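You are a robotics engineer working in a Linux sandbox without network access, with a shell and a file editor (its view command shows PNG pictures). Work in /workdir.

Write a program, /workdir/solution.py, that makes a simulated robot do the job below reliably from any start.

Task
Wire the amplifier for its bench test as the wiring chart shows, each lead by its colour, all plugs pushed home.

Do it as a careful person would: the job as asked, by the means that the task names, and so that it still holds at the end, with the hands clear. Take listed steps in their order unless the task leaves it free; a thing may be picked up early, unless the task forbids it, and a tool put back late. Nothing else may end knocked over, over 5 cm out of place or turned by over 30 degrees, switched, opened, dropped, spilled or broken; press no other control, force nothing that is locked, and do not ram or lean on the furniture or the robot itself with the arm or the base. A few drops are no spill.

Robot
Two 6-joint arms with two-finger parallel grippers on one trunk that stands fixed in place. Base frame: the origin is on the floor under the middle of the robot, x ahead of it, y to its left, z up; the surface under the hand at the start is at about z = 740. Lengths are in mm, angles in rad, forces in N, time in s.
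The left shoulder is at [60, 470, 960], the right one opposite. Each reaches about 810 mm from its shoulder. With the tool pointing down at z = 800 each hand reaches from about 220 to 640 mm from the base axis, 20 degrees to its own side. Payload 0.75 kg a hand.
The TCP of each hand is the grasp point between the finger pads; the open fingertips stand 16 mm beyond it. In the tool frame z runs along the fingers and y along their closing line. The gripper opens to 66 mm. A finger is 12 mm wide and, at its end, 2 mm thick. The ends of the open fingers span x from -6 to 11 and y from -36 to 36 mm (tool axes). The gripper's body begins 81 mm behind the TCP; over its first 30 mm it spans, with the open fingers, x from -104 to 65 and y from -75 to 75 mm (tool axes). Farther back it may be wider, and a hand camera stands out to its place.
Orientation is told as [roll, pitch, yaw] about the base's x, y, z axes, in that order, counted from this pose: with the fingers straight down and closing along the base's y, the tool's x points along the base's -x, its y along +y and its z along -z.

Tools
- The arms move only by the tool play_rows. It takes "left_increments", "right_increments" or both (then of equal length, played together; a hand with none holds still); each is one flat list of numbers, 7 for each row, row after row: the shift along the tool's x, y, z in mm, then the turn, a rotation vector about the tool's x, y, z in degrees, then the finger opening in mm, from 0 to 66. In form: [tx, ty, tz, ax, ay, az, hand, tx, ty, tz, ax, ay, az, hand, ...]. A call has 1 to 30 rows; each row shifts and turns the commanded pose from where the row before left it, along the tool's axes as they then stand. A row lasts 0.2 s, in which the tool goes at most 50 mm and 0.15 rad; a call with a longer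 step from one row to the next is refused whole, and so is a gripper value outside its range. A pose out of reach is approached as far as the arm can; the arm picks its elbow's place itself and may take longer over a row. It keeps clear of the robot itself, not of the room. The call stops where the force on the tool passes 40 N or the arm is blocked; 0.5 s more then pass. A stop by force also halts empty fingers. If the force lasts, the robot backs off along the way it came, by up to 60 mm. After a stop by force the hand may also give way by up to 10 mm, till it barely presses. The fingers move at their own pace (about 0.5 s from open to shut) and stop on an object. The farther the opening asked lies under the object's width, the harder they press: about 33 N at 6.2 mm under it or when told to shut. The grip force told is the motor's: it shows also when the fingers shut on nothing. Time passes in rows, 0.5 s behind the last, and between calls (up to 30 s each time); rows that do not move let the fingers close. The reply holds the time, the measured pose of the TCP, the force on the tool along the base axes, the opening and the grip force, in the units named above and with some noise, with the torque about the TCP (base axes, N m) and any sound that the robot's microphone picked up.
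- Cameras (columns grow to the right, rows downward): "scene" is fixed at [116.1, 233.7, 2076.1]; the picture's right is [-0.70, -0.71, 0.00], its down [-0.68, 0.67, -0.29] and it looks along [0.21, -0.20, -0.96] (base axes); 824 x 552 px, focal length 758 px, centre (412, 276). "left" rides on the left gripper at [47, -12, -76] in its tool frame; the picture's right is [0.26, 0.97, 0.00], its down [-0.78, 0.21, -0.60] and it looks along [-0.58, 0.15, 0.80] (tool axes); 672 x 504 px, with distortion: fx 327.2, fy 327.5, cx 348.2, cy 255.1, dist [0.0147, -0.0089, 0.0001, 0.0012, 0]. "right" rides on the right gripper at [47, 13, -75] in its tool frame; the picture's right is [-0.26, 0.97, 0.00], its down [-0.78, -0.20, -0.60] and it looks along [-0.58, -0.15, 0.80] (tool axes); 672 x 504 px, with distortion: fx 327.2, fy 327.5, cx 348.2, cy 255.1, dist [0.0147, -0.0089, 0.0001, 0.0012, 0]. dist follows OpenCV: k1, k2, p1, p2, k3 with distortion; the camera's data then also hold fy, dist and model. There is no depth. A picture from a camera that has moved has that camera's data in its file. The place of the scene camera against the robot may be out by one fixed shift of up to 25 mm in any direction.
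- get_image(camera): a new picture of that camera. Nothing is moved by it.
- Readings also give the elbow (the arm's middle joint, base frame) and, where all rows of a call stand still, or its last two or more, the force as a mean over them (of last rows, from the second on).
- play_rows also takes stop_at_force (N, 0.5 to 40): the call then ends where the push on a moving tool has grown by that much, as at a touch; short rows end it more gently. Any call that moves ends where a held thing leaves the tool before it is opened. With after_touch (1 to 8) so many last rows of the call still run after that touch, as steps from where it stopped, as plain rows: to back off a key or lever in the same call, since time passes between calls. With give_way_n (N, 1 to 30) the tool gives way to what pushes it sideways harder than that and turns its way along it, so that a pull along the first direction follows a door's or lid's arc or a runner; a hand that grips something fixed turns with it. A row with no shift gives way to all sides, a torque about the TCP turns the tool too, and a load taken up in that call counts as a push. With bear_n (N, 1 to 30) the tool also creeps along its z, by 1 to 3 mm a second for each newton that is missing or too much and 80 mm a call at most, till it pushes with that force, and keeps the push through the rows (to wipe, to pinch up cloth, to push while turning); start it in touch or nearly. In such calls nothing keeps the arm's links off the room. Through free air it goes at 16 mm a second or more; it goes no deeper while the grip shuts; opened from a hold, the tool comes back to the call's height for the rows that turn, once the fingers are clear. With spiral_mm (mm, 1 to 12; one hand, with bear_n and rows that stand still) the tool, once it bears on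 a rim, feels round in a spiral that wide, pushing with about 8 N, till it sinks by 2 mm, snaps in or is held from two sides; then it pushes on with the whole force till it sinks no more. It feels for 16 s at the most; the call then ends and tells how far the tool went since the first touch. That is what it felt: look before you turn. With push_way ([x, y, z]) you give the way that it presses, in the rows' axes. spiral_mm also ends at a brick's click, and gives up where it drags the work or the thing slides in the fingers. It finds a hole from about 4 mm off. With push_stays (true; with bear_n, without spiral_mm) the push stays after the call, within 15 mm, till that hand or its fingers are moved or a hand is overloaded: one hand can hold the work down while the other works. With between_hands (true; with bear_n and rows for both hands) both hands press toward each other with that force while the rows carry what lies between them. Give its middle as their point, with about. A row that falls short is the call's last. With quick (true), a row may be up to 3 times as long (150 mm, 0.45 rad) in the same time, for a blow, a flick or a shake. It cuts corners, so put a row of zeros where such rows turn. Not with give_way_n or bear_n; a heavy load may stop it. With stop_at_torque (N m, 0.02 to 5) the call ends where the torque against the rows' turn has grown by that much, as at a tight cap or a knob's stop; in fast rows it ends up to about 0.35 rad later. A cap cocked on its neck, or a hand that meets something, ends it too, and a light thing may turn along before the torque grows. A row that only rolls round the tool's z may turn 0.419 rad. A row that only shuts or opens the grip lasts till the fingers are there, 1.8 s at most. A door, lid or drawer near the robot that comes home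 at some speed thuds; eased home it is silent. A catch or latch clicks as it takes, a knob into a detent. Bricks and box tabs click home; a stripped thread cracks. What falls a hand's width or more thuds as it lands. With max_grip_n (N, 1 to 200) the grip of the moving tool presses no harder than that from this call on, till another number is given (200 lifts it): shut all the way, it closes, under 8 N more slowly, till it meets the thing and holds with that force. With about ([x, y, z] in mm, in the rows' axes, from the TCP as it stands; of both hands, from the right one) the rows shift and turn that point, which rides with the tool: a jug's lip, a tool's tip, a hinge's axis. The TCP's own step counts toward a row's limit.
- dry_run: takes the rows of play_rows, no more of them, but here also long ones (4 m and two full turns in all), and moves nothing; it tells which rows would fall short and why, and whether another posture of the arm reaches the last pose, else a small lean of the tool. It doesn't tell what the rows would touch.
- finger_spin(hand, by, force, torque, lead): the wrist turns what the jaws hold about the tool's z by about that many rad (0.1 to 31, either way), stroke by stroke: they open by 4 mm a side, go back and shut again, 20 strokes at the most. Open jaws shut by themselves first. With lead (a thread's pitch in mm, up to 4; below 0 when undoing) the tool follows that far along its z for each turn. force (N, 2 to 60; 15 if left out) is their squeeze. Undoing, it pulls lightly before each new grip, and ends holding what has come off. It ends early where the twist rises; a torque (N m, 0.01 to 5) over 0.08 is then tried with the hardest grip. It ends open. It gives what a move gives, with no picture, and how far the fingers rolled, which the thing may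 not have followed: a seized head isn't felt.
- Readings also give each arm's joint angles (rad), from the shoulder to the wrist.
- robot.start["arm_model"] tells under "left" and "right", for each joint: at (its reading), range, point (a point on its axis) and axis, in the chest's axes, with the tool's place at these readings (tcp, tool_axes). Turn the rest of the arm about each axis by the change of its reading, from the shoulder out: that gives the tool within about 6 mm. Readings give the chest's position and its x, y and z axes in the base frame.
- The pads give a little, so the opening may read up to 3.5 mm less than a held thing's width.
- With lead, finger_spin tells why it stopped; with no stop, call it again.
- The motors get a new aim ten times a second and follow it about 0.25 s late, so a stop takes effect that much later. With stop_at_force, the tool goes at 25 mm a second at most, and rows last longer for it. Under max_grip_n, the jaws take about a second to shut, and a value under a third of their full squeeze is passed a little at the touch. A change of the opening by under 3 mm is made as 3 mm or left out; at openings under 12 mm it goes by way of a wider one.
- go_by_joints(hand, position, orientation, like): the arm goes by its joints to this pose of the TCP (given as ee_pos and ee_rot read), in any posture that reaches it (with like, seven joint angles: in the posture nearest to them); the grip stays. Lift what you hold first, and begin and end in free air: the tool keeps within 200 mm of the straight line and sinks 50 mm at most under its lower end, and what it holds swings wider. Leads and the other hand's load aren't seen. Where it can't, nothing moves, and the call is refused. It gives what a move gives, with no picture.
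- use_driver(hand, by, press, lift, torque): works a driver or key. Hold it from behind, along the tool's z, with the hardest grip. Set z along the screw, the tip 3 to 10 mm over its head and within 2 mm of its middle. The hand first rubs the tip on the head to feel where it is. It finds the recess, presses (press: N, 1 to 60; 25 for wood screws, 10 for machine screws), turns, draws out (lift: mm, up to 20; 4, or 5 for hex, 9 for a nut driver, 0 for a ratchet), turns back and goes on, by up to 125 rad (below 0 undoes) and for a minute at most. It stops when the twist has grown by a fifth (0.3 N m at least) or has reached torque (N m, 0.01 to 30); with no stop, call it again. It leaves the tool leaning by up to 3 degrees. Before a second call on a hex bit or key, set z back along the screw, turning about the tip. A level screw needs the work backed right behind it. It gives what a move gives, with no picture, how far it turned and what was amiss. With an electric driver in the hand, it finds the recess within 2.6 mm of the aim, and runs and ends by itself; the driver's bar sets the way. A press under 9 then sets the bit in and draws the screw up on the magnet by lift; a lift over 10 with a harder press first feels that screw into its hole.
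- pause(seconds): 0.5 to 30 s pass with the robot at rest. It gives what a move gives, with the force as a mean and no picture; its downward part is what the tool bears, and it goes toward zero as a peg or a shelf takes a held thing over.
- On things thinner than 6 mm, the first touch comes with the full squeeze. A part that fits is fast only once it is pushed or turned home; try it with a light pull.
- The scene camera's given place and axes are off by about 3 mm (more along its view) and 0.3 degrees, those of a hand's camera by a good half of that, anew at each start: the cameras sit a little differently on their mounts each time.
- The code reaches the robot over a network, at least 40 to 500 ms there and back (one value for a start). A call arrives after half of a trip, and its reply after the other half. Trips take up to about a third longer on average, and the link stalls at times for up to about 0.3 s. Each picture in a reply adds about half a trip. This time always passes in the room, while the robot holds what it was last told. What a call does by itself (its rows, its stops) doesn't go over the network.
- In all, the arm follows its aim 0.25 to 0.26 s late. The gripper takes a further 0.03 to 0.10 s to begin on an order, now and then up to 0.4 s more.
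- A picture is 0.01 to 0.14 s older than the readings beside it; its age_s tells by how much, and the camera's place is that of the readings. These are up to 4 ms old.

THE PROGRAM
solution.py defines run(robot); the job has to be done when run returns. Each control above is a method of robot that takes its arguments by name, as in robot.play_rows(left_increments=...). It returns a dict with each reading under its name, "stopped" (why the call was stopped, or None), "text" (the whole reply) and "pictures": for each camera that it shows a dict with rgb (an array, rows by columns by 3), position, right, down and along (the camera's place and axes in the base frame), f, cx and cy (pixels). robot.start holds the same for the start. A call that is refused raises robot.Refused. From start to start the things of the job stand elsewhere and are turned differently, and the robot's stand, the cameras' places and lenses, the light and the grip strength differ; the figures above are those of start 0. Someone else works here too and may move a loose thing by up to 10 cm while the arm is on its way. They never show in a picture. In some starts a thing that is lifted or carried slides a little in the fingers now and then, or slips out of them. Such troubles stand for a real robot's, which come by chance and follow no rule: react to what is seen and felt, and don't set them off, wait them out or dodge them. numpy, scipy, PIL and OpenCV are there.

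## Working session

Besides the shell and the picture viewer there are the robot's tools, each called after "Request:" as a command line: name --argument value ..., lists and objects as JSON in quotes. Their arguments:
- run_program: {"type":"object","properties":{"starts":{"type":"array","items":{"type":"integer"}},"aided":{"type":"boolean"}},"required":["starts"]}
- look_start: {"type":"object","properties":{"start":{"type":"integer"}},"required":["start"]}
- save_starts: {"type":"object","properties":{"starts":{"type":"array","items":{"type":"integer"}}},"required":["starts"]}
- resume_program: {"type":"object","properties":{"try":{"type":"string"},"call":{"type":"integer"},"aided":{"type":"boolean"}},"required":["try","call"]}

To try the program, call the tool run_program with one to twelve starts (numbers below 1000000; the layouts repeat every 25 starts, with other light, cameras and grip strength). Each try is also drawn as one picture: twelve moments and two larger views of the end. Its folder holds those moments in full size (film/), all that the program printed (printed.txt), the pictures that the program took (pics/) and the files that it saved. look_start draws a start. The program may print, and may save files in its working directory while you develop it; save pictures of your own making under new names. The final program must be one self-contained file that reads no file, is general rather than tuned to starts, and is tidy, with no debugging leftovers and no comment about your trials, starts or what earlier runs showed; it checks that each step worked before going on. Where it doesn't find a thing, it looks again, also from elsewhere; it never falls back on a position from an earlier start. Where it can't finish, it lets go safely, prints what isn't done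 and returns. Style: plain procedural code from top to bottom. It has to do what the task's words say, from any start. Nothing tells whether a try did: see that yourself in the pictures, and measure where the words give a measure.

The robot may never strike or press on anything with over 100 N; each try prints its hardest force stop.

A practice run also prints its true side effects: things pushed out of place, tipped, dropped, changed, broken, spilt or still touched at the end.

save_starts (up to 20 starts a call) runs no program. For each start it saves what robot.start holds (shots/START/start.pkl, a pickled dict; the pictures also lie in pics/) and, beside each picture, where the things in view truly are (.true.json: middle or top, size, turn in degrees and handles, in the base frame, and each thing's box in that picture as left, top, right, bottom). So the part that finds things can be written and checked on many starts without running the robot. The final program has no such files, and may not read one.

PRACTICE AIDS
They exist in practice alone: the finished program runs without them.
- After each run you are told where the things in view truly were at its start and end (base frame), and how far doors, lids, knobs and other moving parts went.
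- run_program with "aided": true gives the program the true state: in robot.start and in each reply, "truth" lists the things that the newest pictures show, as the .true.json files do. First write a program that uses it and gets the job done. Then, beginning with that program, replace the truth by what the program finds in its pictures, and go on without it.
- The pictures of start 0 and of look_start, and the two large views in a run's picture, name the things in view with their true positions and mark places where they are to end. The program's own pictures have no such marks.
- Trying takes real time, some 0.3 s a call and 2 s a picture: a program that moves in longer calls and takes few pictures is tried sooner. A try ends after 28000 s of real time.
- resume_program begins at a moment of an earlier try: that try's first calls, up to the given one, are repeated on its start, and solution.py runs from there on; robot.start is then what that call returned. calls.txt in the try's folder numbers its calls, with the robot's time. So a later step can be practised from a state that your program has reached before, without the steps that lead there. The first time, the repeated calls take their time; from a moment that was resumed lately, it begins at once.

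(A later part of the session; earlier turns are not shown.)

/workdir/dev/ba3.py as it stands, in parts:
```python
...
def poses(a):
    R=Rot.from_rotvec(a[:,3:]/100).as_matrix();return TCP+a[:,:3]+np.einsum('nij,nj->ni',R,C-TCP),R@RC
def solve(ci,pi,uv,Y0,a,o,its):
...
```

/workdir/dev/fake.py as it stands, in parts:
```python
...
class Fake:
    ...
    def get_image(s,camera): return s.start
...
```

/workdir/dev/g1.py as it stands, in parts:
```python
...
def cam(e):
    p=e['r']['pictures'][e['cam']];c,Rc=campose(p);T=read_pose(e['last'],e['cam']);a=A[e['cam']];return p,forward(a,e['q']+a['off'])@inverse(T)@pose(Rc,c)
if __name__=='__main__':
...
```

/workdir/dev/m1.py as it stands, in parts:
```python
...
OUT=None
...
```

View /workdir/v/a.png

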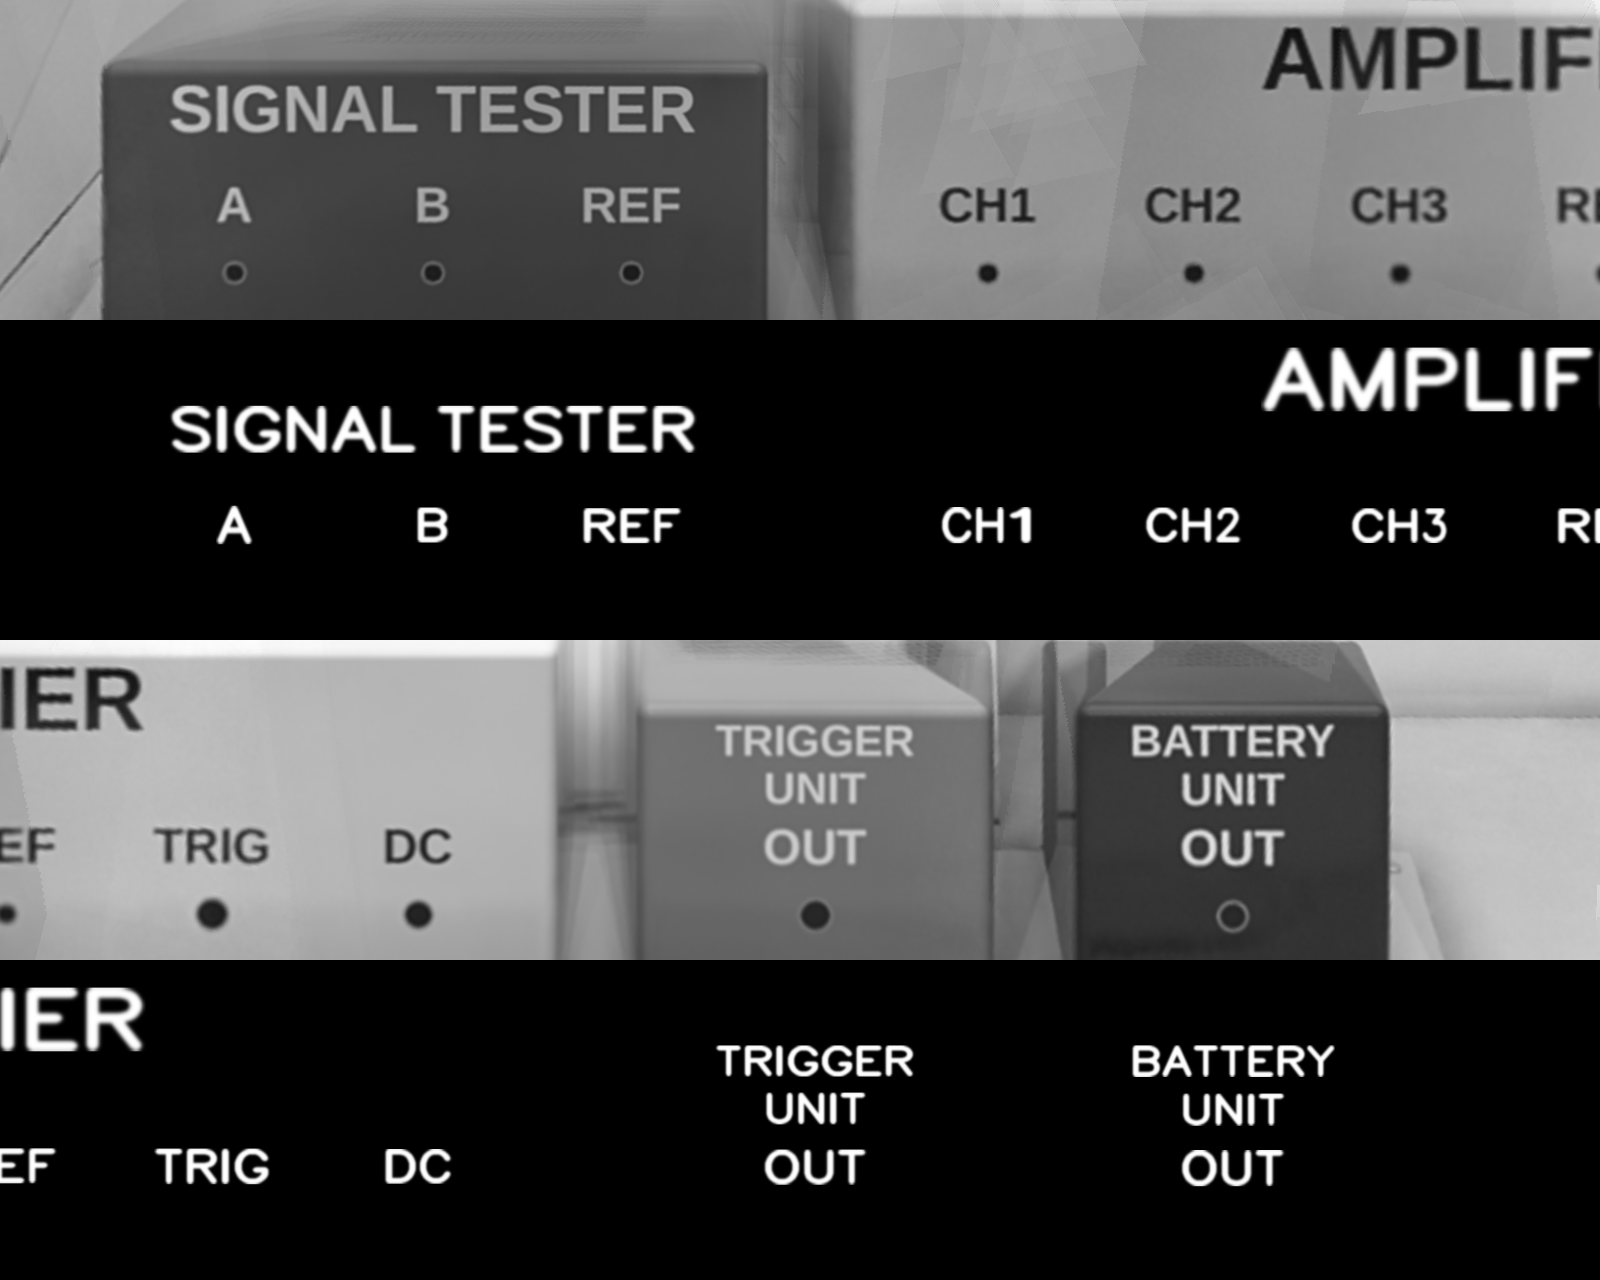

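```bash
cd /workdir; mkdir -p src; cat > src/a_head.py <<'EOF'
"""Wire the amplifier for its bench test.

The lettering on the boxes tells where the rig stands and how far each arm's readings are off.
Each plug is then found on the table, gripped by its body, measured in the fingers and pushed
into its socket till it snaps. Lengths are in mm and angles in rad, unless degrees are named.
"""
import cv2
import numpy as np
from scipy.optimize import least_squares
from scipy.spatial.transform import Rotation
import pickle, time, os  # DEV
np.set_printoptions(precision=1, suppress=True, linewidth=220)  # DEV
LOG = []  # DEV
def say(*a): print(*a, file=TRACE, flush=True)  # DEV
TRACE = open("trace.txt", "w")  # DEV

# The wiring chart: each lead's two sockets.
WIRING = {
    "red": ("tester A", "CH1"),
    "blue": ("tester B", "CH3"),
    "yellow": ("tester REF", "REF"),
    "green": ("trigger OUT", "TRIG"),
    "black": ("battery OUT", "DC"),
}

# The rig's frame lies amid the amplifier's sockets: x into the fronts, y to the left, z up.
TABLE = 740.0
SOCKET_HEIGHT = 38.0
SOCKETS = {  # y, diameter of the hole
    "tester A": (320, 4.4), "tester B": (270, 4.4), "tester REF": (220, 4.4),
    "CH1": (130, 4.4), "CH2": (78, 4.4), "CH3": (26, 4.4), "REF": (-26, 4.4),
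    "TRIG": (-78, 7.0), "DC": (-130, 6.0), "trigger OUT": (-230, 7.0), "battery OUT": (-335, 6.0),
}
BOXES = [  # y, half width, z of the top, grey of the front
    (270, 85, 54, 65), (0, 165, 70, 170), (-230, 45, 54, 110), (-335, 40, 54, 50),
]
TITLES = [  # text, y, z, size of the type
    ("SIGNAL TESTER", 270, 41.4, 16.6), ("AMPLIFIER", 0, 54.1, 22.7),
    ("TRIGGER", -230, 44, 11.1), ("UNIT", -230, 32, 11.1),
    ("BATTERY", -335, 44, 11.0), ("UNIT", -335, 32, 11.1),
]
LETTERING = TITLES + [(name.split()[-1], y, 17.1, 12.5) for name, (y, _) in SOCKETS.items()]
LETTER_WIDTHS = {"ABCDHNRU": 72, "EPSY": 67, "FLT": 61, "GO": 78, "I ": 28, "M": 83, "123": 56}
PANEL_SCALE = 3  # pixels per mm in the drawing of the fronts
PANEL_CORNER = (380, 90)  # y and z of that drawing's first pixel

# A plug's frame lies where its pin leaves its body, with x along the pin.
BODY, BOOT = 32.0, 10.0
PLUGS = {  # half width of the body, how square it is, pin length, pin radius, hue in degrees
    "red": (6.35, 3.6, 14.0, 1.9, 358), "blue": (6.35, 3.6, 14.0, 1.9, 221),
    "yellow": (6.35, 3.6, 14.0, 1.9, 50), "green": (7.32, 3.6, 30.0, 3.2, 135),
    "black": (6.27, 4.4, 9.5, 2.75, None),
}

# The hand, in the tool's frame.
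FINGER = [  # sections: z, x from and to, y from and to (beyond half the opening)
    (16, -1, 8, 0, 2), (-35, -19, 20, 3, 25), (-60, -28, 29, 5, 29), (-81, -22, 22, 5, 29),
]
HAND_BLOCKS = [  # lowest and highest corners of the rail, the two cameras and the wrist
    ((-38, -75, -115), (32, 75, -81)), ((-112, -22, -145), (-40, 22, -81)),
    ((32, -26, -97), (65, 26, -68)), ((-36, -36, -230), (36, 36, -115)),
]

# The arms' joints, counted as in link_frames.
JOINT_AXES = (2, 1, 1, 2, 1, 2)
JOINT_LOW = np.array([-1.9, -0.6, 0.42, -2.9, 0.25, -2.9])
JOINT_HIGH = np.array([1.9, 1.33, 2.7, 2.9, 2.05, 2.9])
STIFFNESS = np.array([190, 330, 385, 70, 140, 20]) * 1000.0  # N mm per rad
# How far an arm may be off: joint offsets, sag, shift and turn of its camera on the mount.
ARM_DOUBT = np.array([0.03, 0.02, 0.02, 0.05, 0.05, 0.05] + [0.008] * 4 + [1.5] * 3 + [0.004] * 3)
RIG_GUESS = np.array([530.0, -110.0, TABLE + SOCKET_HEIGHT, 0.0])
RIG_DOUBT = np.array([80.0, 150.0, 1.0, 0.15])


# ---------------------------------------------------------------- poses and kinematics

def shift(x, y, z):
    T = np.eye(4)
    T[:3, 3] = x, y, z
    return T


def turn(axis, angle):
    """The turn about the x, y or z axis (0, 1, 2) for one angle or an array of them."""
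    i, j = (axis + 1) % 3, (axis + 2) % 3
    T = np.zeros(np.shape(angle) + (4, 4))
    T[..., 3, 3] = T[..., axis, axis] = 1
    T[..., i, i] = T[..., j, j] = np.cos(angle)
    T[..., j, i] = np.sin(angle)
    T[..., i, j] = -np.sin(angle)
    return T


def twist(step):
    """The pose made of a shift and a rotation vector."""
    T = shift(*step[:3])
    T[:3, :3] = cv2.Rodrigues(np.array(step[3:], float))[0]
    return T


def untwist(T):
    return np.r_[T[:3, 3], Rotation.from_matrix(T[:3, :3]).as_rotvec()]


def inverse(T):
    return np.linalg.inv(T)


def place(T, points):
    return np.asarray(points, float) @ T[:3, :3].T + T[:3, 3]


def heading(T):
    return np.arctan2(T[1, 0], T[0, 0])


def lean(tilt, roll=0.0):
    """The tool pointing down, then forward by tilt and to the left by roll (degrees)."""
    return turn(0, np.radians(roll)) @ turn(1, np.pi - np.radians(tilt))


def link_frames(arm, q):
    """The frames of the six joints and of the tool, for one posture or an array of them."""
    frames, T = [], shift(*arm["shoulder"])
    for axis, angle, length in zip(JOINT_AXES, np.moveaxis(q, -1, 0), arm["lengths"]):
        frames.append(T @ turn(axis, angle))
        T = frames[-1] @ shift(0, 0, length)
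    return frames + [T]


def forward(arm, q):
    return link_frames(arm, q)[-1]


def levers(arm, q):
    """How the TCP moves with each joint."""
    *frames, tool = link_frames(arm, q)
    return np.stack([np.cross(F[..., :3, axis], tool[..., :3, 3] - F[..., :3, 3])
                     for F, axis in zip(frames, JOINT_AXES)], -2)


def posture(arm, T):
    """The joint angles for a tool pose; out of reach, the elbow comes out straight."""
    _, upper, fore, _, _, hand = arm["lengths"]
    x, y, z = T[:3, 3] - hand * T[:3, 2] - arm["shoulder"]
    cosine = (x * x + y * y + z * z - upper ** 2 - fore ** 2) / (2 * upper * fore)
    bend = np.arccos(np.clip(cosine, -1, 1))
    slope = np.arctan2(np.hypot(x, y), z)
    slope -= np.arctan2(fore * np.sin(bend), upper + fore * np.cos(bend))
    W = (turn(2, np.arctan2(y, x)) @ turn(1, slope + bend)).T @ T
    return np.array([np.arctan2(y, x), slope, bend, np.arctan2(W[1, 2], W[0, 2]),
                     np.arccos(np.clip(W[2, 2], -1, 1)), np.arctan2(W[2, 1], -W[2, 0])])


def joint_errors(arm, q, errors):
    """True angles minus their readings: fixed offsets, and sag under the arm's weight."""
    return errors[:6] + levers(arm, q)[..., 2] / 400 * np.r_[0, errors[6:10], 0]


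def true_tool(arm, q=None, errors=None):
    q = arm["q"] if q is None else q
    errors = arm["errors"] if errors is None else errors
    return forward(arm, q + joint_errors(arm, q, errors))


def readings_for(arm, T):
    """The joint readings at which the tool truly is at T."""
    q = posture(arm, T)
    return q - joint_errors(arm, q - arm["errors"][:6], arm["errors"])


def read_tool(reply, side):
    T = shift(*reply[side + "_ee_pos"])
    T[:3, :3] = Rotation.from_euler("xyz", reply[side + "_ee_rot"]).as_matrix()
    return T @ lean(0)


def new_arm(start, side):
    model, picture = start["arm_model"][side], start["pictures"][side]
    points = np.array(model["point"])
    shoulder, elbow, wrist = points[[1, 3, 5]]
    upper, fore, hand = np.linalg.norm(np.diff([shoulder, elbow, wrist, model["tcp"]], axis=0), axis=1)
    camera = shift(*picture["position"])
    axes = np.transpose([picture["right"], picture["down"], picture["along"]])
    camera[:3, :3] = Rotation.from_matrix(axes).as_matrix()
    tool = read_tool(start, side)
    arm = {
        "side": side, "outward": 1 if side == "left" else -1,
        "shoulder": shoulder + start["chest position"], "lengths": (0, upper, fore, 0, 0, hand),
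        "mount": inverse(tool) @ camera, "errors": np.zeros(len(ARM_DOUBT)),
        "lens": (picture["f"], picture.get("fy", picture["f"]), picture["cx"], picture["cy"]),
        "distortion": np.array(picture.get("dist", np.zeros(5)), float),
        "aim": tool, "opening": 66.0, "gap": start[side + "_finger_gap"], "load": np.zeros(6),
        "lag_up": np.array([3, -5, 2, 2, 3, 2]) / 1000, "lag_down": np.array([-3, -40, -13, -2, -3, -2]) / 1000,
        "held": None, "parked": False,
    }
    arm["q"] = posture(arm, tool)
    return arm


EOF
cat > src/b_see.py <<'EOF'
# ---------------------------------------------------------------- pictures

def look(job, arm):
    """A new picture from the arm's camera, with what is needed to place it."""
    rgb = job["robot"].get_image(camera=arm["side"])["pictures"][arm["side"]]["rgb"]
    LOG.append(dict(side=arm["side"], rgb=rgb, q=arm["q"].copy(), gap=arm["gap"], errors=arm["errors"].copy(), rig=job["rig"].copy(), held=arm["held"] and dict(arm["held"]), tag=job.get("tag"))); say("   PIC", len(LOG) - 1, job.get("tag"))  # DEV
    return new_view(arm, np.ascontiguousarray(rgb, np.uint8))


def new_view(arm, rgb):
    grey = cv2.cvtColor(rgb, cv2.COLOR_RGB2GRAY).astype(np.float32)
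    view = {"arm": arm, "q": arm["q"].copy(), "rgb": rgb, "grey": grey}
    view["camera"] = camera_pose(arm, view["q"], arm["errors"])
    to_tool = true_tool(arm)
    fingers = silhouette(view, [place(to_tool, finger_points(arm["gap"], side, 3)) for side in (-1, 1)])
    view["light"] = np.percentile(grey[~fingers], 70)
    view["blind"] = grow(fingers & (grey < 0.6 * view["light"]), 2)
    return view


def camera_pose(arm, q, errors):
    return true_tool(arm, q, errors) @ arm["mount"] @ twist(errors[10:])


def to_pixels(arm, points):
    """Pixels of points that are given in the camera's frame."""
    fx, fy, cx, cy = arm["lens"]
    k1, k2, p1, p2, _ = arm["distortion"]
    depth = np.maximum(points[..., 2], 1.0)
    x, y = points[..., 0] / depth, points[..., 1] / depth
    xd, yd = np.clip(x, -1.5, 1.5), np.clip(y, -1.5, 1.5)
    r = xd * xd + yd * yd
    radial = 1 + k1 * r + k2 * r * r
    return np.stack([fx * (x * radial + 2 * p1 * xd * yd + p2 * (r + 2 * xd * xd)) + cx,
                     fy * (y * radial + 2 * p2 * xd * yd + p1 * (r + 2 * yd * yd)) + cy], -1)


def project(view, points):
    return to_pixels(view["arm"], place(inverse(view["camera"]), points))


def cast(view, pixels, axis, level, frame=np.eye(4)):
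    """Where the rays of these pixels meet the plane on which the frame's coordinate has that level."""
    fx, fy, cx, cy = view["arm"]["lens"]
    matrix = np.array([[fx, 0, cx], [0, fy, cy], [0, 0, 1.0]])
    flat = cv2.undistortPoints(np.array(pixels, float).reshape(-1, 1, 2), matrix, view["arm"]["distortion"])
    camera = inverse(frame) @ view["camera"]
    rays = np.c_[flat[:, 0], np.ones(len(flat))] @ camera[:3, :3].T
    return camera[:3, 3] + rays * ((level - camera[axis, 3]) / rays[:, axis])[:, None]


def sample(image, pixels, outside=0.0):
    pixels = pixels.astype(np.float32)
    return cv2.remap(np.asarray(image, np.float32), pixels[..., 0], pixels[..., 1], cv2.INTER_LINEAR,
                     borderValue=outside)


def grow(mask, radius):
    disc = cv2.getStructuringElement(cv2.MORPH_ELLIPSE, (2 * radius + 1, 2 * radius + 1))
    return cv2.dilate(mask.astype(np.uint8), disc) > 0


def silhouette(view, parts):
    """The pixels that convex parts cover."""
    mask = np.zeros(view["grey"].shape, np.uint8)
    for part in parts:
        corners = np.clip(project(view, part), -20000, 20000) * 8
        cv2.fillConvexPoly(mask, cv2.convexHull(corners.astype(np.int32)), 1, cv2.LINE_8, 3)
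    return mask > 0


def finger_points(gap, side, margin=0.0):
    """Points along one finger's four edges, in the tool's frame."""
    z, x0, x1, y0, y1 = np.array(FINGER, float)[::-1].T
    levels = np.linspace(z[0], z[-1], 14)
    return np.vstack([np.c_[np.interp(levels, z, x), side * (gap / 2 + np.interp(levels, z, y)), levels + margin]
                      for x in (x0 - margin, x1 + margin) for y in (y0 - margin, y1 + margin)])


# ---------------------------------------------------------------- the rig

def rig_frame(rig):
    return shift(*rig[:3]) @ turn(2, rig[3])


def draw_text(text):
    """White on black, 100 pixels to the size of the type."""
    cells = []
    for letter in text:
        width = next(w for letters, w in LETTER_WIDTHS.items() if letter in letters)
        cell = np.zeros((69, width), np.uint8)
        if letter != " ":
            canvas = np.zeros((160, 160), np.uint8)
            cv2.putText(canvas, letter, (20, 130), cv2.FONT_HERSHEY_SIMPLEX, 3.4, 255, 11, cv2.LINE_AA)
            x, y, w, h = cv2.boundingRect(canvas)
            left = 2 if letter in "ATY" else 4 if letter in "CGOS23" else 6
            right = 20 if letter == "1" else 6 if letter in "HIMNU" else 3
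            cell[:, left:width - right] = cv2.resize(canvas[y:y + h, x:x + w], (width - left - right, 69),
                                                     interpolation=cv2.INTER_AREA)
        cells.append(cell)
    return cv2.GaussianBlur(np.hstack(cells).astype(np.float32) / 255, (0, 0), 1.5)


def draw_panel():
    """A grey drawing of the boxes' fronts, and its landmarks: name, y, z, half width, half height."""
    y, z = np.meshgrid(PANEL_CORNER[0] - np.arange(780 * PANEL_SCALE) / PANEL_SCALE,
                       PANEL_CORNER[1] - np.arange(120 * PANEL_SCALE) / PANEL_SCALE)
    drawing = np.full(y.shape, 128.0)
    for middle, half, top, grey in BOXES:
        drawing[(abs(y - middle) < half) & (z < top)] = grey
    ink = np.where(drawing > 150, 30, 200)
    marks = []
    for text, ty, tz, size in LETTERING:
        letters = draw_text(text)
        rows, columns = letters.shape
        cover = sample(letters, np.stack([(ty - y) * 100 / size + (columns - 1) / 2,
                                          (tz - z) * 98 / size + (rows - 1) / 2], -1))
        drawing += cover * (ink - drawing)
        width = columns * size / 100
        pieces = int(np.ceil(width / 35))
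        marks += [(text, round(ty + width * ((k + 0.5) / pieces - 0.5)), round(tz),
                   round(width / pieces / 2) + 2, round(size * 0.35) + 2) for k in range(pieces)]
    for name, (sy, hole) in SOCKETS.items():
        distance = np.hypot(y - sy, z)
        for radius, grey in ((hole / 2 + 0.7, 110), (hole / 2, 28)):
            drawing += np.clip((radius - distance) * PANEL_SCALE + 0.5, 0, 1) * (grey - drawing)
        marks.append((name + " socket", sy, 0, 6, 6))
    return drawing.astype(np.float32), marks


def match_patch(job, view, frame, patch, reach, share=0.75, stride=1):
    """Seek a patch of the drawing (y, z, half width, half height) on the plane of the frame.

    At least that share of it must be in sight. Gives the likeness and the place found, in the frame.
    """
    y, z, half_y, half_z = patch
    distance = np.linalg.norm(place(frame, [0, y, z]) - view["camera"][:3, 3])
    column, row = (PANEL_CORNER[0] - y) * PANEL_SCALE, (PANEL_CORNER[1] - z) * PANEL_SCALE
    w, h = half_y * PANEL_SCALE, half_z * PANEL_SCALE
    model = job["drawing"][row - h:row + h + 1, column - w:column + w + 1]
    blur = PANEL_SCALE * min(0.65 * distance / view["arm"]["lens"][0], 1.5)
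    model = cv2.GaussianBlur(model, (0, 0), blur, borderType=cv2.BORDER_REPLICATE)[::stride, ::stride]
    model = model - model.mean()
    step = stride / PANEL_SCALE
    ys, zs = np.meshgrid(y + half_y + reach - step * np.arange(model.shape[1] + round(2 * reach / step)),
                         z + half_z + reach - step * np.arange(model.shape[0] + round(2 * reach / step)))
    pixels = project(view, place(frame, np.stack([0 * ys, ys, zs], -1)))
    seen = (sample(view["blind"], pixels, 1.0) < 0.01).astype(np.float32)
    if seen.sum() < share * model.size / 2:
        return 0.0, None
    image = (sample(view["grey"], pixels) - 128) * seen
    ones = np.ones_like(model)
    count, sum_i, sum_ii, sum_m, sum_mm, sum_im = (
        cv2.matchTemplate(a, b, cv2.TM_CCORR) for a, b in
        ((seen, ones), (image, ones), (image ** 2, ones), (seen, model), (seen, model ** 2), (image, model)))
    count = np.maximum(count, 1)
    spread_i, spread_m = sum_ii - sum_i ** 2 / count, sum_mm - sum_m ** 2 / count
    likeness = (sum_im - sum_i * sum_m / count) / np.sqrt(np.maximum(spread_i * spread_m, 1))
    usable = (spread_m > share * (model ** 2).sum()) & (spread_i > 0.03 * spread_m)
    r, c = np.unravel_index(np.argmax(likeness * usable), likeness.shape)
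    around = likeness[max(r - 1, 0):r + 2, max(c - 1, 0):c + 2]
    if not usable[r, c] or around.shape != (3, 3):
        return 0.0, None
    return likeness[r, c], np.array([0, y + reach - step * (c + peak(*around[1])),
                                     z + reach - step * (r + peak(*around[:, 1]))])


def peak(before, at, after):
    """The offset of the top of the parabola through three values."""
    return np.clip((before - after) / (2 * np.minimum(before - 2 * at + after, -1e-9)), -0.5, 0.5)


def find_title(job, view):
    """Seek the widest titles far from where they are expected; gives the two ends of the best."""
    best = (0.0, None, None)
    for text, y, z, size in TITLES[:2]:
        half = round(draw_text(text).shape[1] * size / 200)
        patch = (y, round(z), half, round(size * 0.35) + 2)
        for depth in range(-60, 61, 15):
            for roll in np.radians([-7.5, -4.5, -1.5, 1.5, 4.5, 7.5]):
                frame = rig_frame(job["rig"]) @ shift(depth, y, z) @ turn(0, roll) @ shift(0, -y, -z)
                likeness, found = match_patch(job, view, frame, patch, 130, stride=3)
                if likeness > best[0]:
                    ends = np.array([[0, -half, 0], [0, half, 0]])
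                    best = likeness, ends + [0, *patch[:2]], project(view, place(frame, found + ends))
    say("   title", best[0], best[1] is not None and best[1].mean(0))  # DEV
    return best[1:] if best[0] > 0.55 else None


def find_marks(job, view, reach):
    """The landmarks in a picture: their places on the rig and their pixels."""
    frame, points, pixels = rig_frame(job["rig"]), [], []
    camera = place(inverse(frame), view["camera"][:3, 3])
    for name, *patch in job["marks"]:
        point = np.array([0, *patch[:2]])
        distance = np.linalg.norm(point - camera)
        if name.endswith("socket") and (reach > 6 or distance > 260 or name[:-7] in job["plugged"]):
            continue
        if distance < 480 and -camera[0] > 0.4 * distance:
            likeness, found = match_patch(job, view, frame, patch, reach)
            if likeness > 0.7:
                points.append(point)
                pixels.append(project(view, place(frame, found)))
    return np.reshape(points, (-1, 3)), np.reshape(pixels, (-1, 2))


def misses(arm, rig, errors, sightings):
    """How many pixels the landmarks lie from where these figures put them."""
    postures, points, pixels = zip(*sightings)
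    to_camera = inverse(camera_pose(arm, np.array(postures), errors)) @ rig_frame(rig)
    to_camera = np.repeat(to_camera, [len(p) for p in points], axis=0)
    local = np.einsum("nij,nj->ni", to_camera[:, :3, :3], np.vstack(points)) + to_camera[:, :3, 3]
    return to_pixels(arm, local) - np.vstack(pixels)


def calibrate(job, tolerance):
    """Fit the rig's place and both arms' errors to all the landmarks seen so far."""
    arms = list(job["arms"].values())
    doubt = np.r_[RIG_DOUBT, ARM_DOUBT, ARM_DOUBT]
    guess = np.r_[RIG_GUESS, 0 * ARM_DOUBT, 0 * ARM_DOUBT]

    def residuals(x):
        rig, *errors = np.split(guess + x * doubt, [4, 4 + len(ARM_DOUBT)])
        off = np.vstack([misses(arm, rig, e, job["sightings"][arm["side"]])
                         for arm, e in zip(arms, errors) if job["sightings"][arm["side"]]])
        size = (off ** 2).sum(1, keepdims=True) / tolerance ** 2 + 1e-9
        return np.r_[(off * np.sqrt(np.log1p(size) / size)).ravel(), x]

    now = np.r_[job["rig"], arms[0]["errors"], arms[1]["errors"]]
    fit = least_squares(residuals, (now - guess) / doubt, method="lm", ftol=1e-4, max_nfev=800)
    job["rig"], arms[0]["errors"], arms[1]["errors"] = np.split(guess + fit.x * doubt, [4, 4 + len(ARM_DOUBT)])


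def register(job, view, reaches, from_title=False):
    """Add a picture's landmarks to the calibration, if enough of them agree."""
    arm = view["arm"]
    sightings = job["sightings"][arm["side"]]
    before = job["rig"], [a["errors"] for a in job["arms"].values()], list(sightings)
    for reach in ([None] if from_title else []) + list(reaches):
        marks = find_title(job, view) if reach is None else find_marks(job, view, reach)
        if marks is None or len(marks[0]) < 2:
            break
        sightings[:] = before[2] + [(view["q"], *marks)]
        calibrate(job, 100.0 if reach is None else reach / 2)
        view["camera"] = camera_pose(arm, view["q"], arm["errors"])
    else:
        off = np.linalg.norm(misses(arm, job["rig"], arm["errors"], sightings[-1:]), axis=1)
        say("   marks", len(off), "good", (off < 2.5).sum(), "median %.2f" % np.median(off), "rig", job["rig"] * [1, 1, 1, 57.3], np.degrees(arm["errors"][:10]), arm["errors"][10:13])  # DEV
        if (off < 2.5).sum() >= max(6 if from_title else 2, 0.6 * len(off)):
            return True
    say("   not registered")  # DEV
    job["rig"], errors, sightings[:] = before
    for other, kept in zip(job["arms"].values(), errors):
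        other["errors"] = kept
    view["camera"] = camera_pose(arm, view["q"], arm["errors"])
    return False


EOF
cat > dev/t1.py <<'EOF'
import sys
exec(open('src/a_head.py').read()+open('src/b_see.py').read());TRACE=sys.stdout
def mkjob(n):
    st=pickle.load(open(f'shots/{n}/start.pkl','rb'));d,m=draw_panel()
    return dict(arms={s:new_arm(st,s) for s in('left','right')},rig=RIG_GUESS.copy(),drawing=d,marks=m,plugged={},sightings=dict(left=[],right=[]))
if __name__=='__main__':
    job=mkjob(1);cv2.imwrite('v/a.png',np.vstack(np.hsplit(job['drawing'],2)).astype(np.uint8))
    G=pickle.load(open('runs/005_start1/log.pkl','rb'));E=[e for e in G if e.get('cam') in('left','right')]
    for e in E:
        s=e['cam'];a=job['arms'][s];T=read_tool(e['last'],s);a['q']=posture(a,T);a['gap']=e['last'][s+'_finger_gap'];t=time.time()
        v=new_view(a,e['r']['pictures'][s]['rgb']);print(s,e['tag'],T[:3,3],np.degrees(Rotation.from_matrix((T@lean(0))[:3,:3]).as_euler('xyz')),np.abs(forward(a,a['q'])-T).max().round(3),end='')
        n=len(job['sightings'][s]);ok=register(job,v,(12,8,4) if n<3 else (4,),n==0);print('      %.1fs'%(time.time()-t))
    pickle.dump(job,open('dev/job1.pkl','wb'))
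EOF
python dev/t1.py | paste - - | cut -c1-230
```

```text
left rig [378.4 199.2 895.9] [  0.1 -14.   -9.9] 0.0   title 0.7708554 [  0. 270.  41.]	   marks 5 good 5 median 0.27 rig [ 537.9 -123.8  778.    -2.8] [ 0.1  0.3  0.2 -2.6 -0.1 -0.8 -0.  -0.  -0.   0. ] [ 0.  -0.1  0. ]
   not registered	      1.2s
left rig [442.1 169.5 858.8] [ -1.1 -40.7  -3.8] 0.0   title 0.32017305 [  0. 270.  41.]	   not registered
      1.0s	left rig [440.5 130.7 835.5] [ -0.8 -35.3   0.7] 0.0   title 0.6003663 [  0. 270.  41.]
   marks 8 good 8 median 0.22 rig [ 530.9 -129.8  778.    -3.7] [ 0.2  0.2  0.1 -1.8 -0.3 -0.8 -0.  -0.  -0.   0. ] [ 0. -0.  0.]	      1.3s
left rig [467.4 127.8 815.2] [ -0.8 -29.9   0.4] 0.0   marks 10 good 10 median 0.16 rig [ 538.7 -120.9  778.    -0.8] [ 0.  -0.2  0.1 -4.1  1.7 -1.2  0.1 -0.  -0.   0. ] [-0.  0.  0.]	      0.2s
left rig [471.2  81.1 815.1] [ -0.7 -29.9   0.6] 0.0   marks 6 good 6 median 0.23 rig [ 540.2 -121.6  778.    -0.5] [-0.  -0.2 -0.1 -4.1  1.7 -1.3  0.  -0.  -0.   0. ] [-0.   0.1 -0.1]	      0.2s
left rig [441.3  45.  812.2] [  1.3 -33.7 -10.3] 0.0   marks 5 good 5 median 0.53 rig [ 539.8 -121.5  778.2   -0.8] [-0.   0.  -0.2 -4.1  1.8 -1.1  0.1  0.  -0.   0. ] [ 0.5 -0.2  0.4]	      0.1s
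left rig [451.5   0.  834.9] [ -0.8 -35.1 -14.3] 0.0   marks 4 good 4 median 0.36 rig [ 539.  -122.7  778.2   -1.1] [ 0.   0.2 -0.5 -4.2  1.9 -0.8  0.2  0.1 -0.   0. ] [ 0.6 -0.4  0.2]	      0.1s
left rig [400.4   4.2 862.2] [  1.3 -23.4 -20.4] 0.0   marks 5 good 5 median 0.30 rig [ 538.7 -123.3  778.2   -1.2] [ 0.   0.2 -0.6 -4.2  1.8 -0.6  0.2  0.1 -0.   0.1] [ 0.7 -0.5  0.1]	      0.1s
left rig [401.6 -39.8 870. ] [ -0.4 -35.5 -24.7] 0.0   marks 6 good 6 median 0.27 rig [ 538.5 -122.9  778.2   -1.2] [ 0.   0.1 -0.5 -4.3  1.8 -0.6  0.1  0.  -0.   0.1] [ 0.8 -0.5  0. ]	      0.1s
left rig [378.5 100.  868.2] [  0.4 -24.  -30.2] 0.0   marks 4 good 4 median 0.42 rig [ 538.1 -123.7  778.3   -1.4] [ 0.   0.1 -0.6 -4.3  1.8 -0.4  0.1 -0.1 -0.   0.1] [ 0.5 -0.6  0.1]	      0.1s
left id [469.4 101.6 826.1] [ -0.3 -25.7   0.8] 0.0   marks 7 good 7 median 0.58 rig [ 538.8 -123.6  778.4   -1.4] [ 0.   0.1 -0.7 -4.2  1.8 -0.5  0.1 -0.1 -0.   0.1] [ 0.7 -0.8  0.6]	      0.1s
left id [463.  100.6 818.7] [  0.6 -24.5   0.4] 0.0   marks 7 good 7 median 0.64 rig [ 539.5 -123.7  778.3   -1.3] [ 0.   0.1 -0.7 -4.1  1.8 -0.6  0.1  0.  -0.   0.1] [ 0.7 -0.9  0.9]	      0.1s
left id [463.3  91.7 826.4] [ -0.4 -23.8  -0.2] 0.0   marks 7 good 7 median 0.37 rig [ 539.3 -123.8  778.3   -1.4] [ 0.   0.1 -0.7 -4.1  1.8 -0.5  0.1  0.  -0.   0.1] [ 0.7 -1.   0.8]	      0.1s
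left id [469.2 108.  817.2] [ -1.2 -24.2   2.1] 0.0   marks 7 good 7 median 1.34 rig [ 539.9 -123.   778.4   -1.3] [ 0.   0.1 -0.7 -4.1  1.9 -0.6  0.1  0.   0.   0.1] [ 1.2 -0.9  1.2]	      0.1s
left id [474.  105.5 807.9] [ -1.4 -23.9  -0.3] 0.0   marks 7 good 7 median 0.40 rig [ 539.8 -123.   778.4   -1.3] [ 0.   0.1 -0.7 -4.1  1.9 -0.6  0.1 -0.  -0.   0.1] [ 1.2 -0.9  1.2]	      0.1s
left id [464.7 101.9 800.4] [  0.2 -23.7  -2.1] 0.0   marks 7 good 7 median 0.18 rig [ 539.8 -123.   778.5   -1.3] [ 0.   0.1 -0.8 -4.1  1.9 -0.6  0.1 -0.  -0.   0.1] [ 1.2 -0.9  1.3]	      0.1s
left id [465.   96.3 811.8] [  0.4 -24.5   0.8] 0.0   marks 7 good 7 median 0.29 rig [ 539.8 -122.9  778.5   -1.3] [ 0.   0.1 -0.7 -4.1  1.9 -0.6  0.1 -0.  -0.   0.1] [ 1.2 -0.9  1.3]	      0.1s
left id [466.4 118.  799.1] [  1.8 -23.9   0.2] 0.0   marks 9 good 9 median 0.31 rig [ 539.9 -122.6  778.6   -1.2] [ 0.   0.1 -0.8 -4.1  1.9 -0.6  0.1 -0.1 -0.   0.1] [ 1.4 -0.8  1.4]	      0.1s
left id [475.4  95.6 824.4] [ -0.8 -22.1   0.6] 0.0   marks 6 good 6 median 0.35 rig [ 539.8 -122.7  778.6   -1.2] [ 0.   0.1 -0.8 -4.1  1.9 -0.6  0.1 -0.1 -0.   0.1] [ 1.4 -0.7  1.2]	      0.1s
left id [488.8 105.7 819.7] [ -2.4 -26.5   1.1] 0.0   marks 6 good 6 median 0.49 rig [ 540.  -122.1  778.5   -1.1] [ 0.   0.1 -0.7 -4.1  1.9 -0.7  0.1 -0.  -0.   0.1] [ 1.5 -0.7  1.3]	      0.1s
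left id [472.8 108.1 806.6] [ -4.5 -22.7   2.1] 0.0   marks 7 good 7 median 0.32 rig [ 539.8 -122.5  778.5   -1.2] [ 0.   0.1 -0.7 -4.2  1.9 -0.7  0.1 -0.  -0.   0.1] [ 1.3 -0.7  1.2]	      0.1s
left id [472.1  90.7 829.5] [ -0.7 -24.6  -0.1] 0.0   marks 6 good 6 median 0.53 rig [ 539.6 -122.4  778.4   -1.2] [ 0.   0.1 -0.6 -4.2  1.9 -0.7  0.1  0.  -0.   0.1] [ 1.2 -0.6  1.1]	      0.1s
right rig [ 381.2 -399.4  905.4] [  0.7 -15.4  -0.3] 0.0   title 0.24612485 [ 0.  0. 54.]	   not registered
      0.7s	right rig [ 433.7 -437.7  863.3] [  0.4 -36.8   4.2] 0.0   title 0.36758295 [ 0.  0. 54.]
   not registered	      0.7s
right rig [ 433.1 -437.5  861.5] [  0.9 -36.7   3.6] 0.0   title 0.33516288 [ 0.  0. 54.]	   not registered
      0.7s	right rig [ 461.1 -465.5  836.9] [  1.  -31.2   3.6] 0.0   title 0.0 False
   not registered	      0.5s
right rig [ 459.6 -386.4  838. ] [  0.9 -31.2   3.4] 0.0   title 0.33909655 [ 0.  0. 54.]	   not registered
      0.6s	right rig [ 424.7 -320.9  854.2] [  0.4 -35.2   3.6] 0.0   title 0.35750395 [ 0.  0. 54.]
   not registered	      0.7s
right rig [ 448.9 -269.8  842.1] [  0.5 -31.3   3.6] 0.0   title 0.3145999 [ 0.  0. 54.]	   not registered
      0.7s	right rig [ 422.1 -213.8  855.1] [  0.  -35.7   4. ] 0.0   title 0.36517072 [ 0.  0. 54.]
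   not registered	      0.9s
right rig [ 371.7 -216.6  897.2] [ -1.1 -25.2   4.2] 0.0   title 0.36694416 [ 0.  0. 54.]	   not registered
      0.9s	right rig [ 368.4 -138.2  889.7] [ -0.5 -36.1  14.2] 0.0   title 0.8379627 [ 0.  0. 54.]
   marks 9 good 9 median 0.19 rig [ 551.8 -112.2  778.4    0. ] [-0.2 -0.   0.5  0.4 -0.4 -0.3  0.  -0.1 -0.   0. ] [-0.2 -0.  -0.1]	      1.5s
right rig [ 366.  -342.6  904.2] [  0.  -25.8  34.1] 0.0   marks 7 good 7 median 0.13 rig [ 552.6 -111.4  778.4    0.1] [-0.5 -0.2  0.3  1.8 -0.5 -2.  -0.  -0.  -0.   0. ] [-0.3 -0.  -0.1]	      0.4s
right rig [ 359.8 -295.9  908. ] [  0.8 -26.1 -16.4] 0.0   marks 8 good 8 median 0.34 rig [ 554.  -110.   778.5    0.2] [-0.4 -0.2  0.4  1.7 -0.6 -2.1  0.   0.1 -0.   0.1] [-0.6  0.6  1.6]	      0.3s
right id [ 440.9 -275.7  849.4] [ -0.4 -26.8   2.7] 0.0   marks 6 good 6 median 0.15 rig [ 555.5 -108.7  778.6    0.4] [-0.5  0.2 -0.1  1.8 -0.4 -2.3  0.   0.2 -0.  -0. ] [-0.4  0.2  1.7]	      0.1s
right id [ 454.  -292.2  842.6] [ -0.8 -24.8   4.8] 0.0   marks 7 good 7 median 0.20 rig [ 555.4 -108.7  778.6    0.3] [-0.5  0.3 -0.1  1.8 -0.4 -2.2  0.1  0.1 -0.   0. ] [-0.3  0.4  1.8]	      0.1s
right id [ 435.9 -282.8  845.2] [ -1.1 -21.8   4.2] 0.0   marks 7 good 7 median 0.16 rig [ 555.5 -108.5  778.6    0.3] [-0.5  0.3 -0.1  1.8 -0.4 -2.2  0.1  0.2 -0.   0. ] [-0.2  0.4  1.8]	      0.1s
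right id [ 454.1 -286.4  846.8] [ -0.2 -25.5   2.8] 0.0   marks 7 good 7 median 0.31 rig [ 555.4 -108.5  778.6    0.3] [-0.5  0.3 -0.1  1.8 -0.4 -2.2  0.1  0.2 -0.   0. ] [-0.1  0.4  1.8]	      0.1s
right id [ 450.8 -275.3  843.4] [  0.2 -26.9   2.6] 0.0   marks 6 good 6 median 0.36 rig [ 555.4 -108.4  778.6    0.3] [-0.5  0.3 -0.1  1.8 -0.4 -2.2  0.1  0.2 -0.   0.1] [-0.1  0.3  1.9]	      0.1s
right id [ 453.4 -288.4  848.1] [  0.4 -24.6   2.4] 0.0   marks 7 good 7 median 0.33 rig [ 555.4 -108.5  778.6    0.3] [-0.5  0.3 -0.1  1.8 -0.4 -2.2  0.1  0.2 -0.   0. ] [-0.2  0.1  1.9]	      0.1s
right id [ 444.8 -289.9  843.8] [  0.1 -23.5   2.2] 0.0   marks 7 good 7 median 0.18 rig [ 555.4 -108.4  778.6    0.3] [-0.5  0.3 -0.1  1.8 -0.4 -2.2  0.1  0.2 -0.   0. ] [-0.2  0.1  1.9]	      0.1s
right id [ 456.6 -289.5  851.2] [ -1.5 -26.3   6.6] 0.0   marks 6 good 6 median 0.24 rig [ 555.3 -108.5  778.6    0.3] [-0.5  0.3 -0.1  1.8 -0.4 -2.2  0.1  0.2 -0.   0.1] [-0.2  0.2  1.9]	      0.1s
right id [ 443.  -297.7  838.5] [  3.3 -24.5   4.1] 0.0   marks 7 good 7 median 0.30 rig [ 555.2 -108.5  778.6    0.3] [-0.5  0.4 -0.1  1.8 -0.4 -2.2  0.1  0.2 -0.  -0. ] [-0.2  0.4  1.8]	      0.1s
right id [ 439.1 -290.5  847. ] [  0.3 -23.9   5.4] 0.0   marks 7 good 7 median 0.47 rig [ 555.2 -108.5  778.6    0.3] [-0.5  0.4 -0.   1.8 -0.4 -2.2  0.1  0.3  0.  -0. ] [-0.2  0.4  1.7]	      0.1s
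right id [ 447.  -283.   857.8] [ -2.6 -26.3   6.7] 0.0   marks 6 good 6 median 0.70 rig [ 555.2 -108.4  778.6    0.3] [-0.4  0.3 -0.1  1.8 -0.3 -2.1  0.1  0.3  0.  -0.1] [-0.5  0.1  1.8]	      0.1s
right id [ 445.4 -301.2  834.7] [  2.4 -23.3   2.7] 0.0   marks 6 good 6 median 0.18 rig [ 555.2 -108.4  778.6    0.3] [-0.4  0.3 -0.1  1.8 -0.3 -2.1  0.1  0.2  0.  -0. ] [-0.6  0.   1.8]	      0.1s
```

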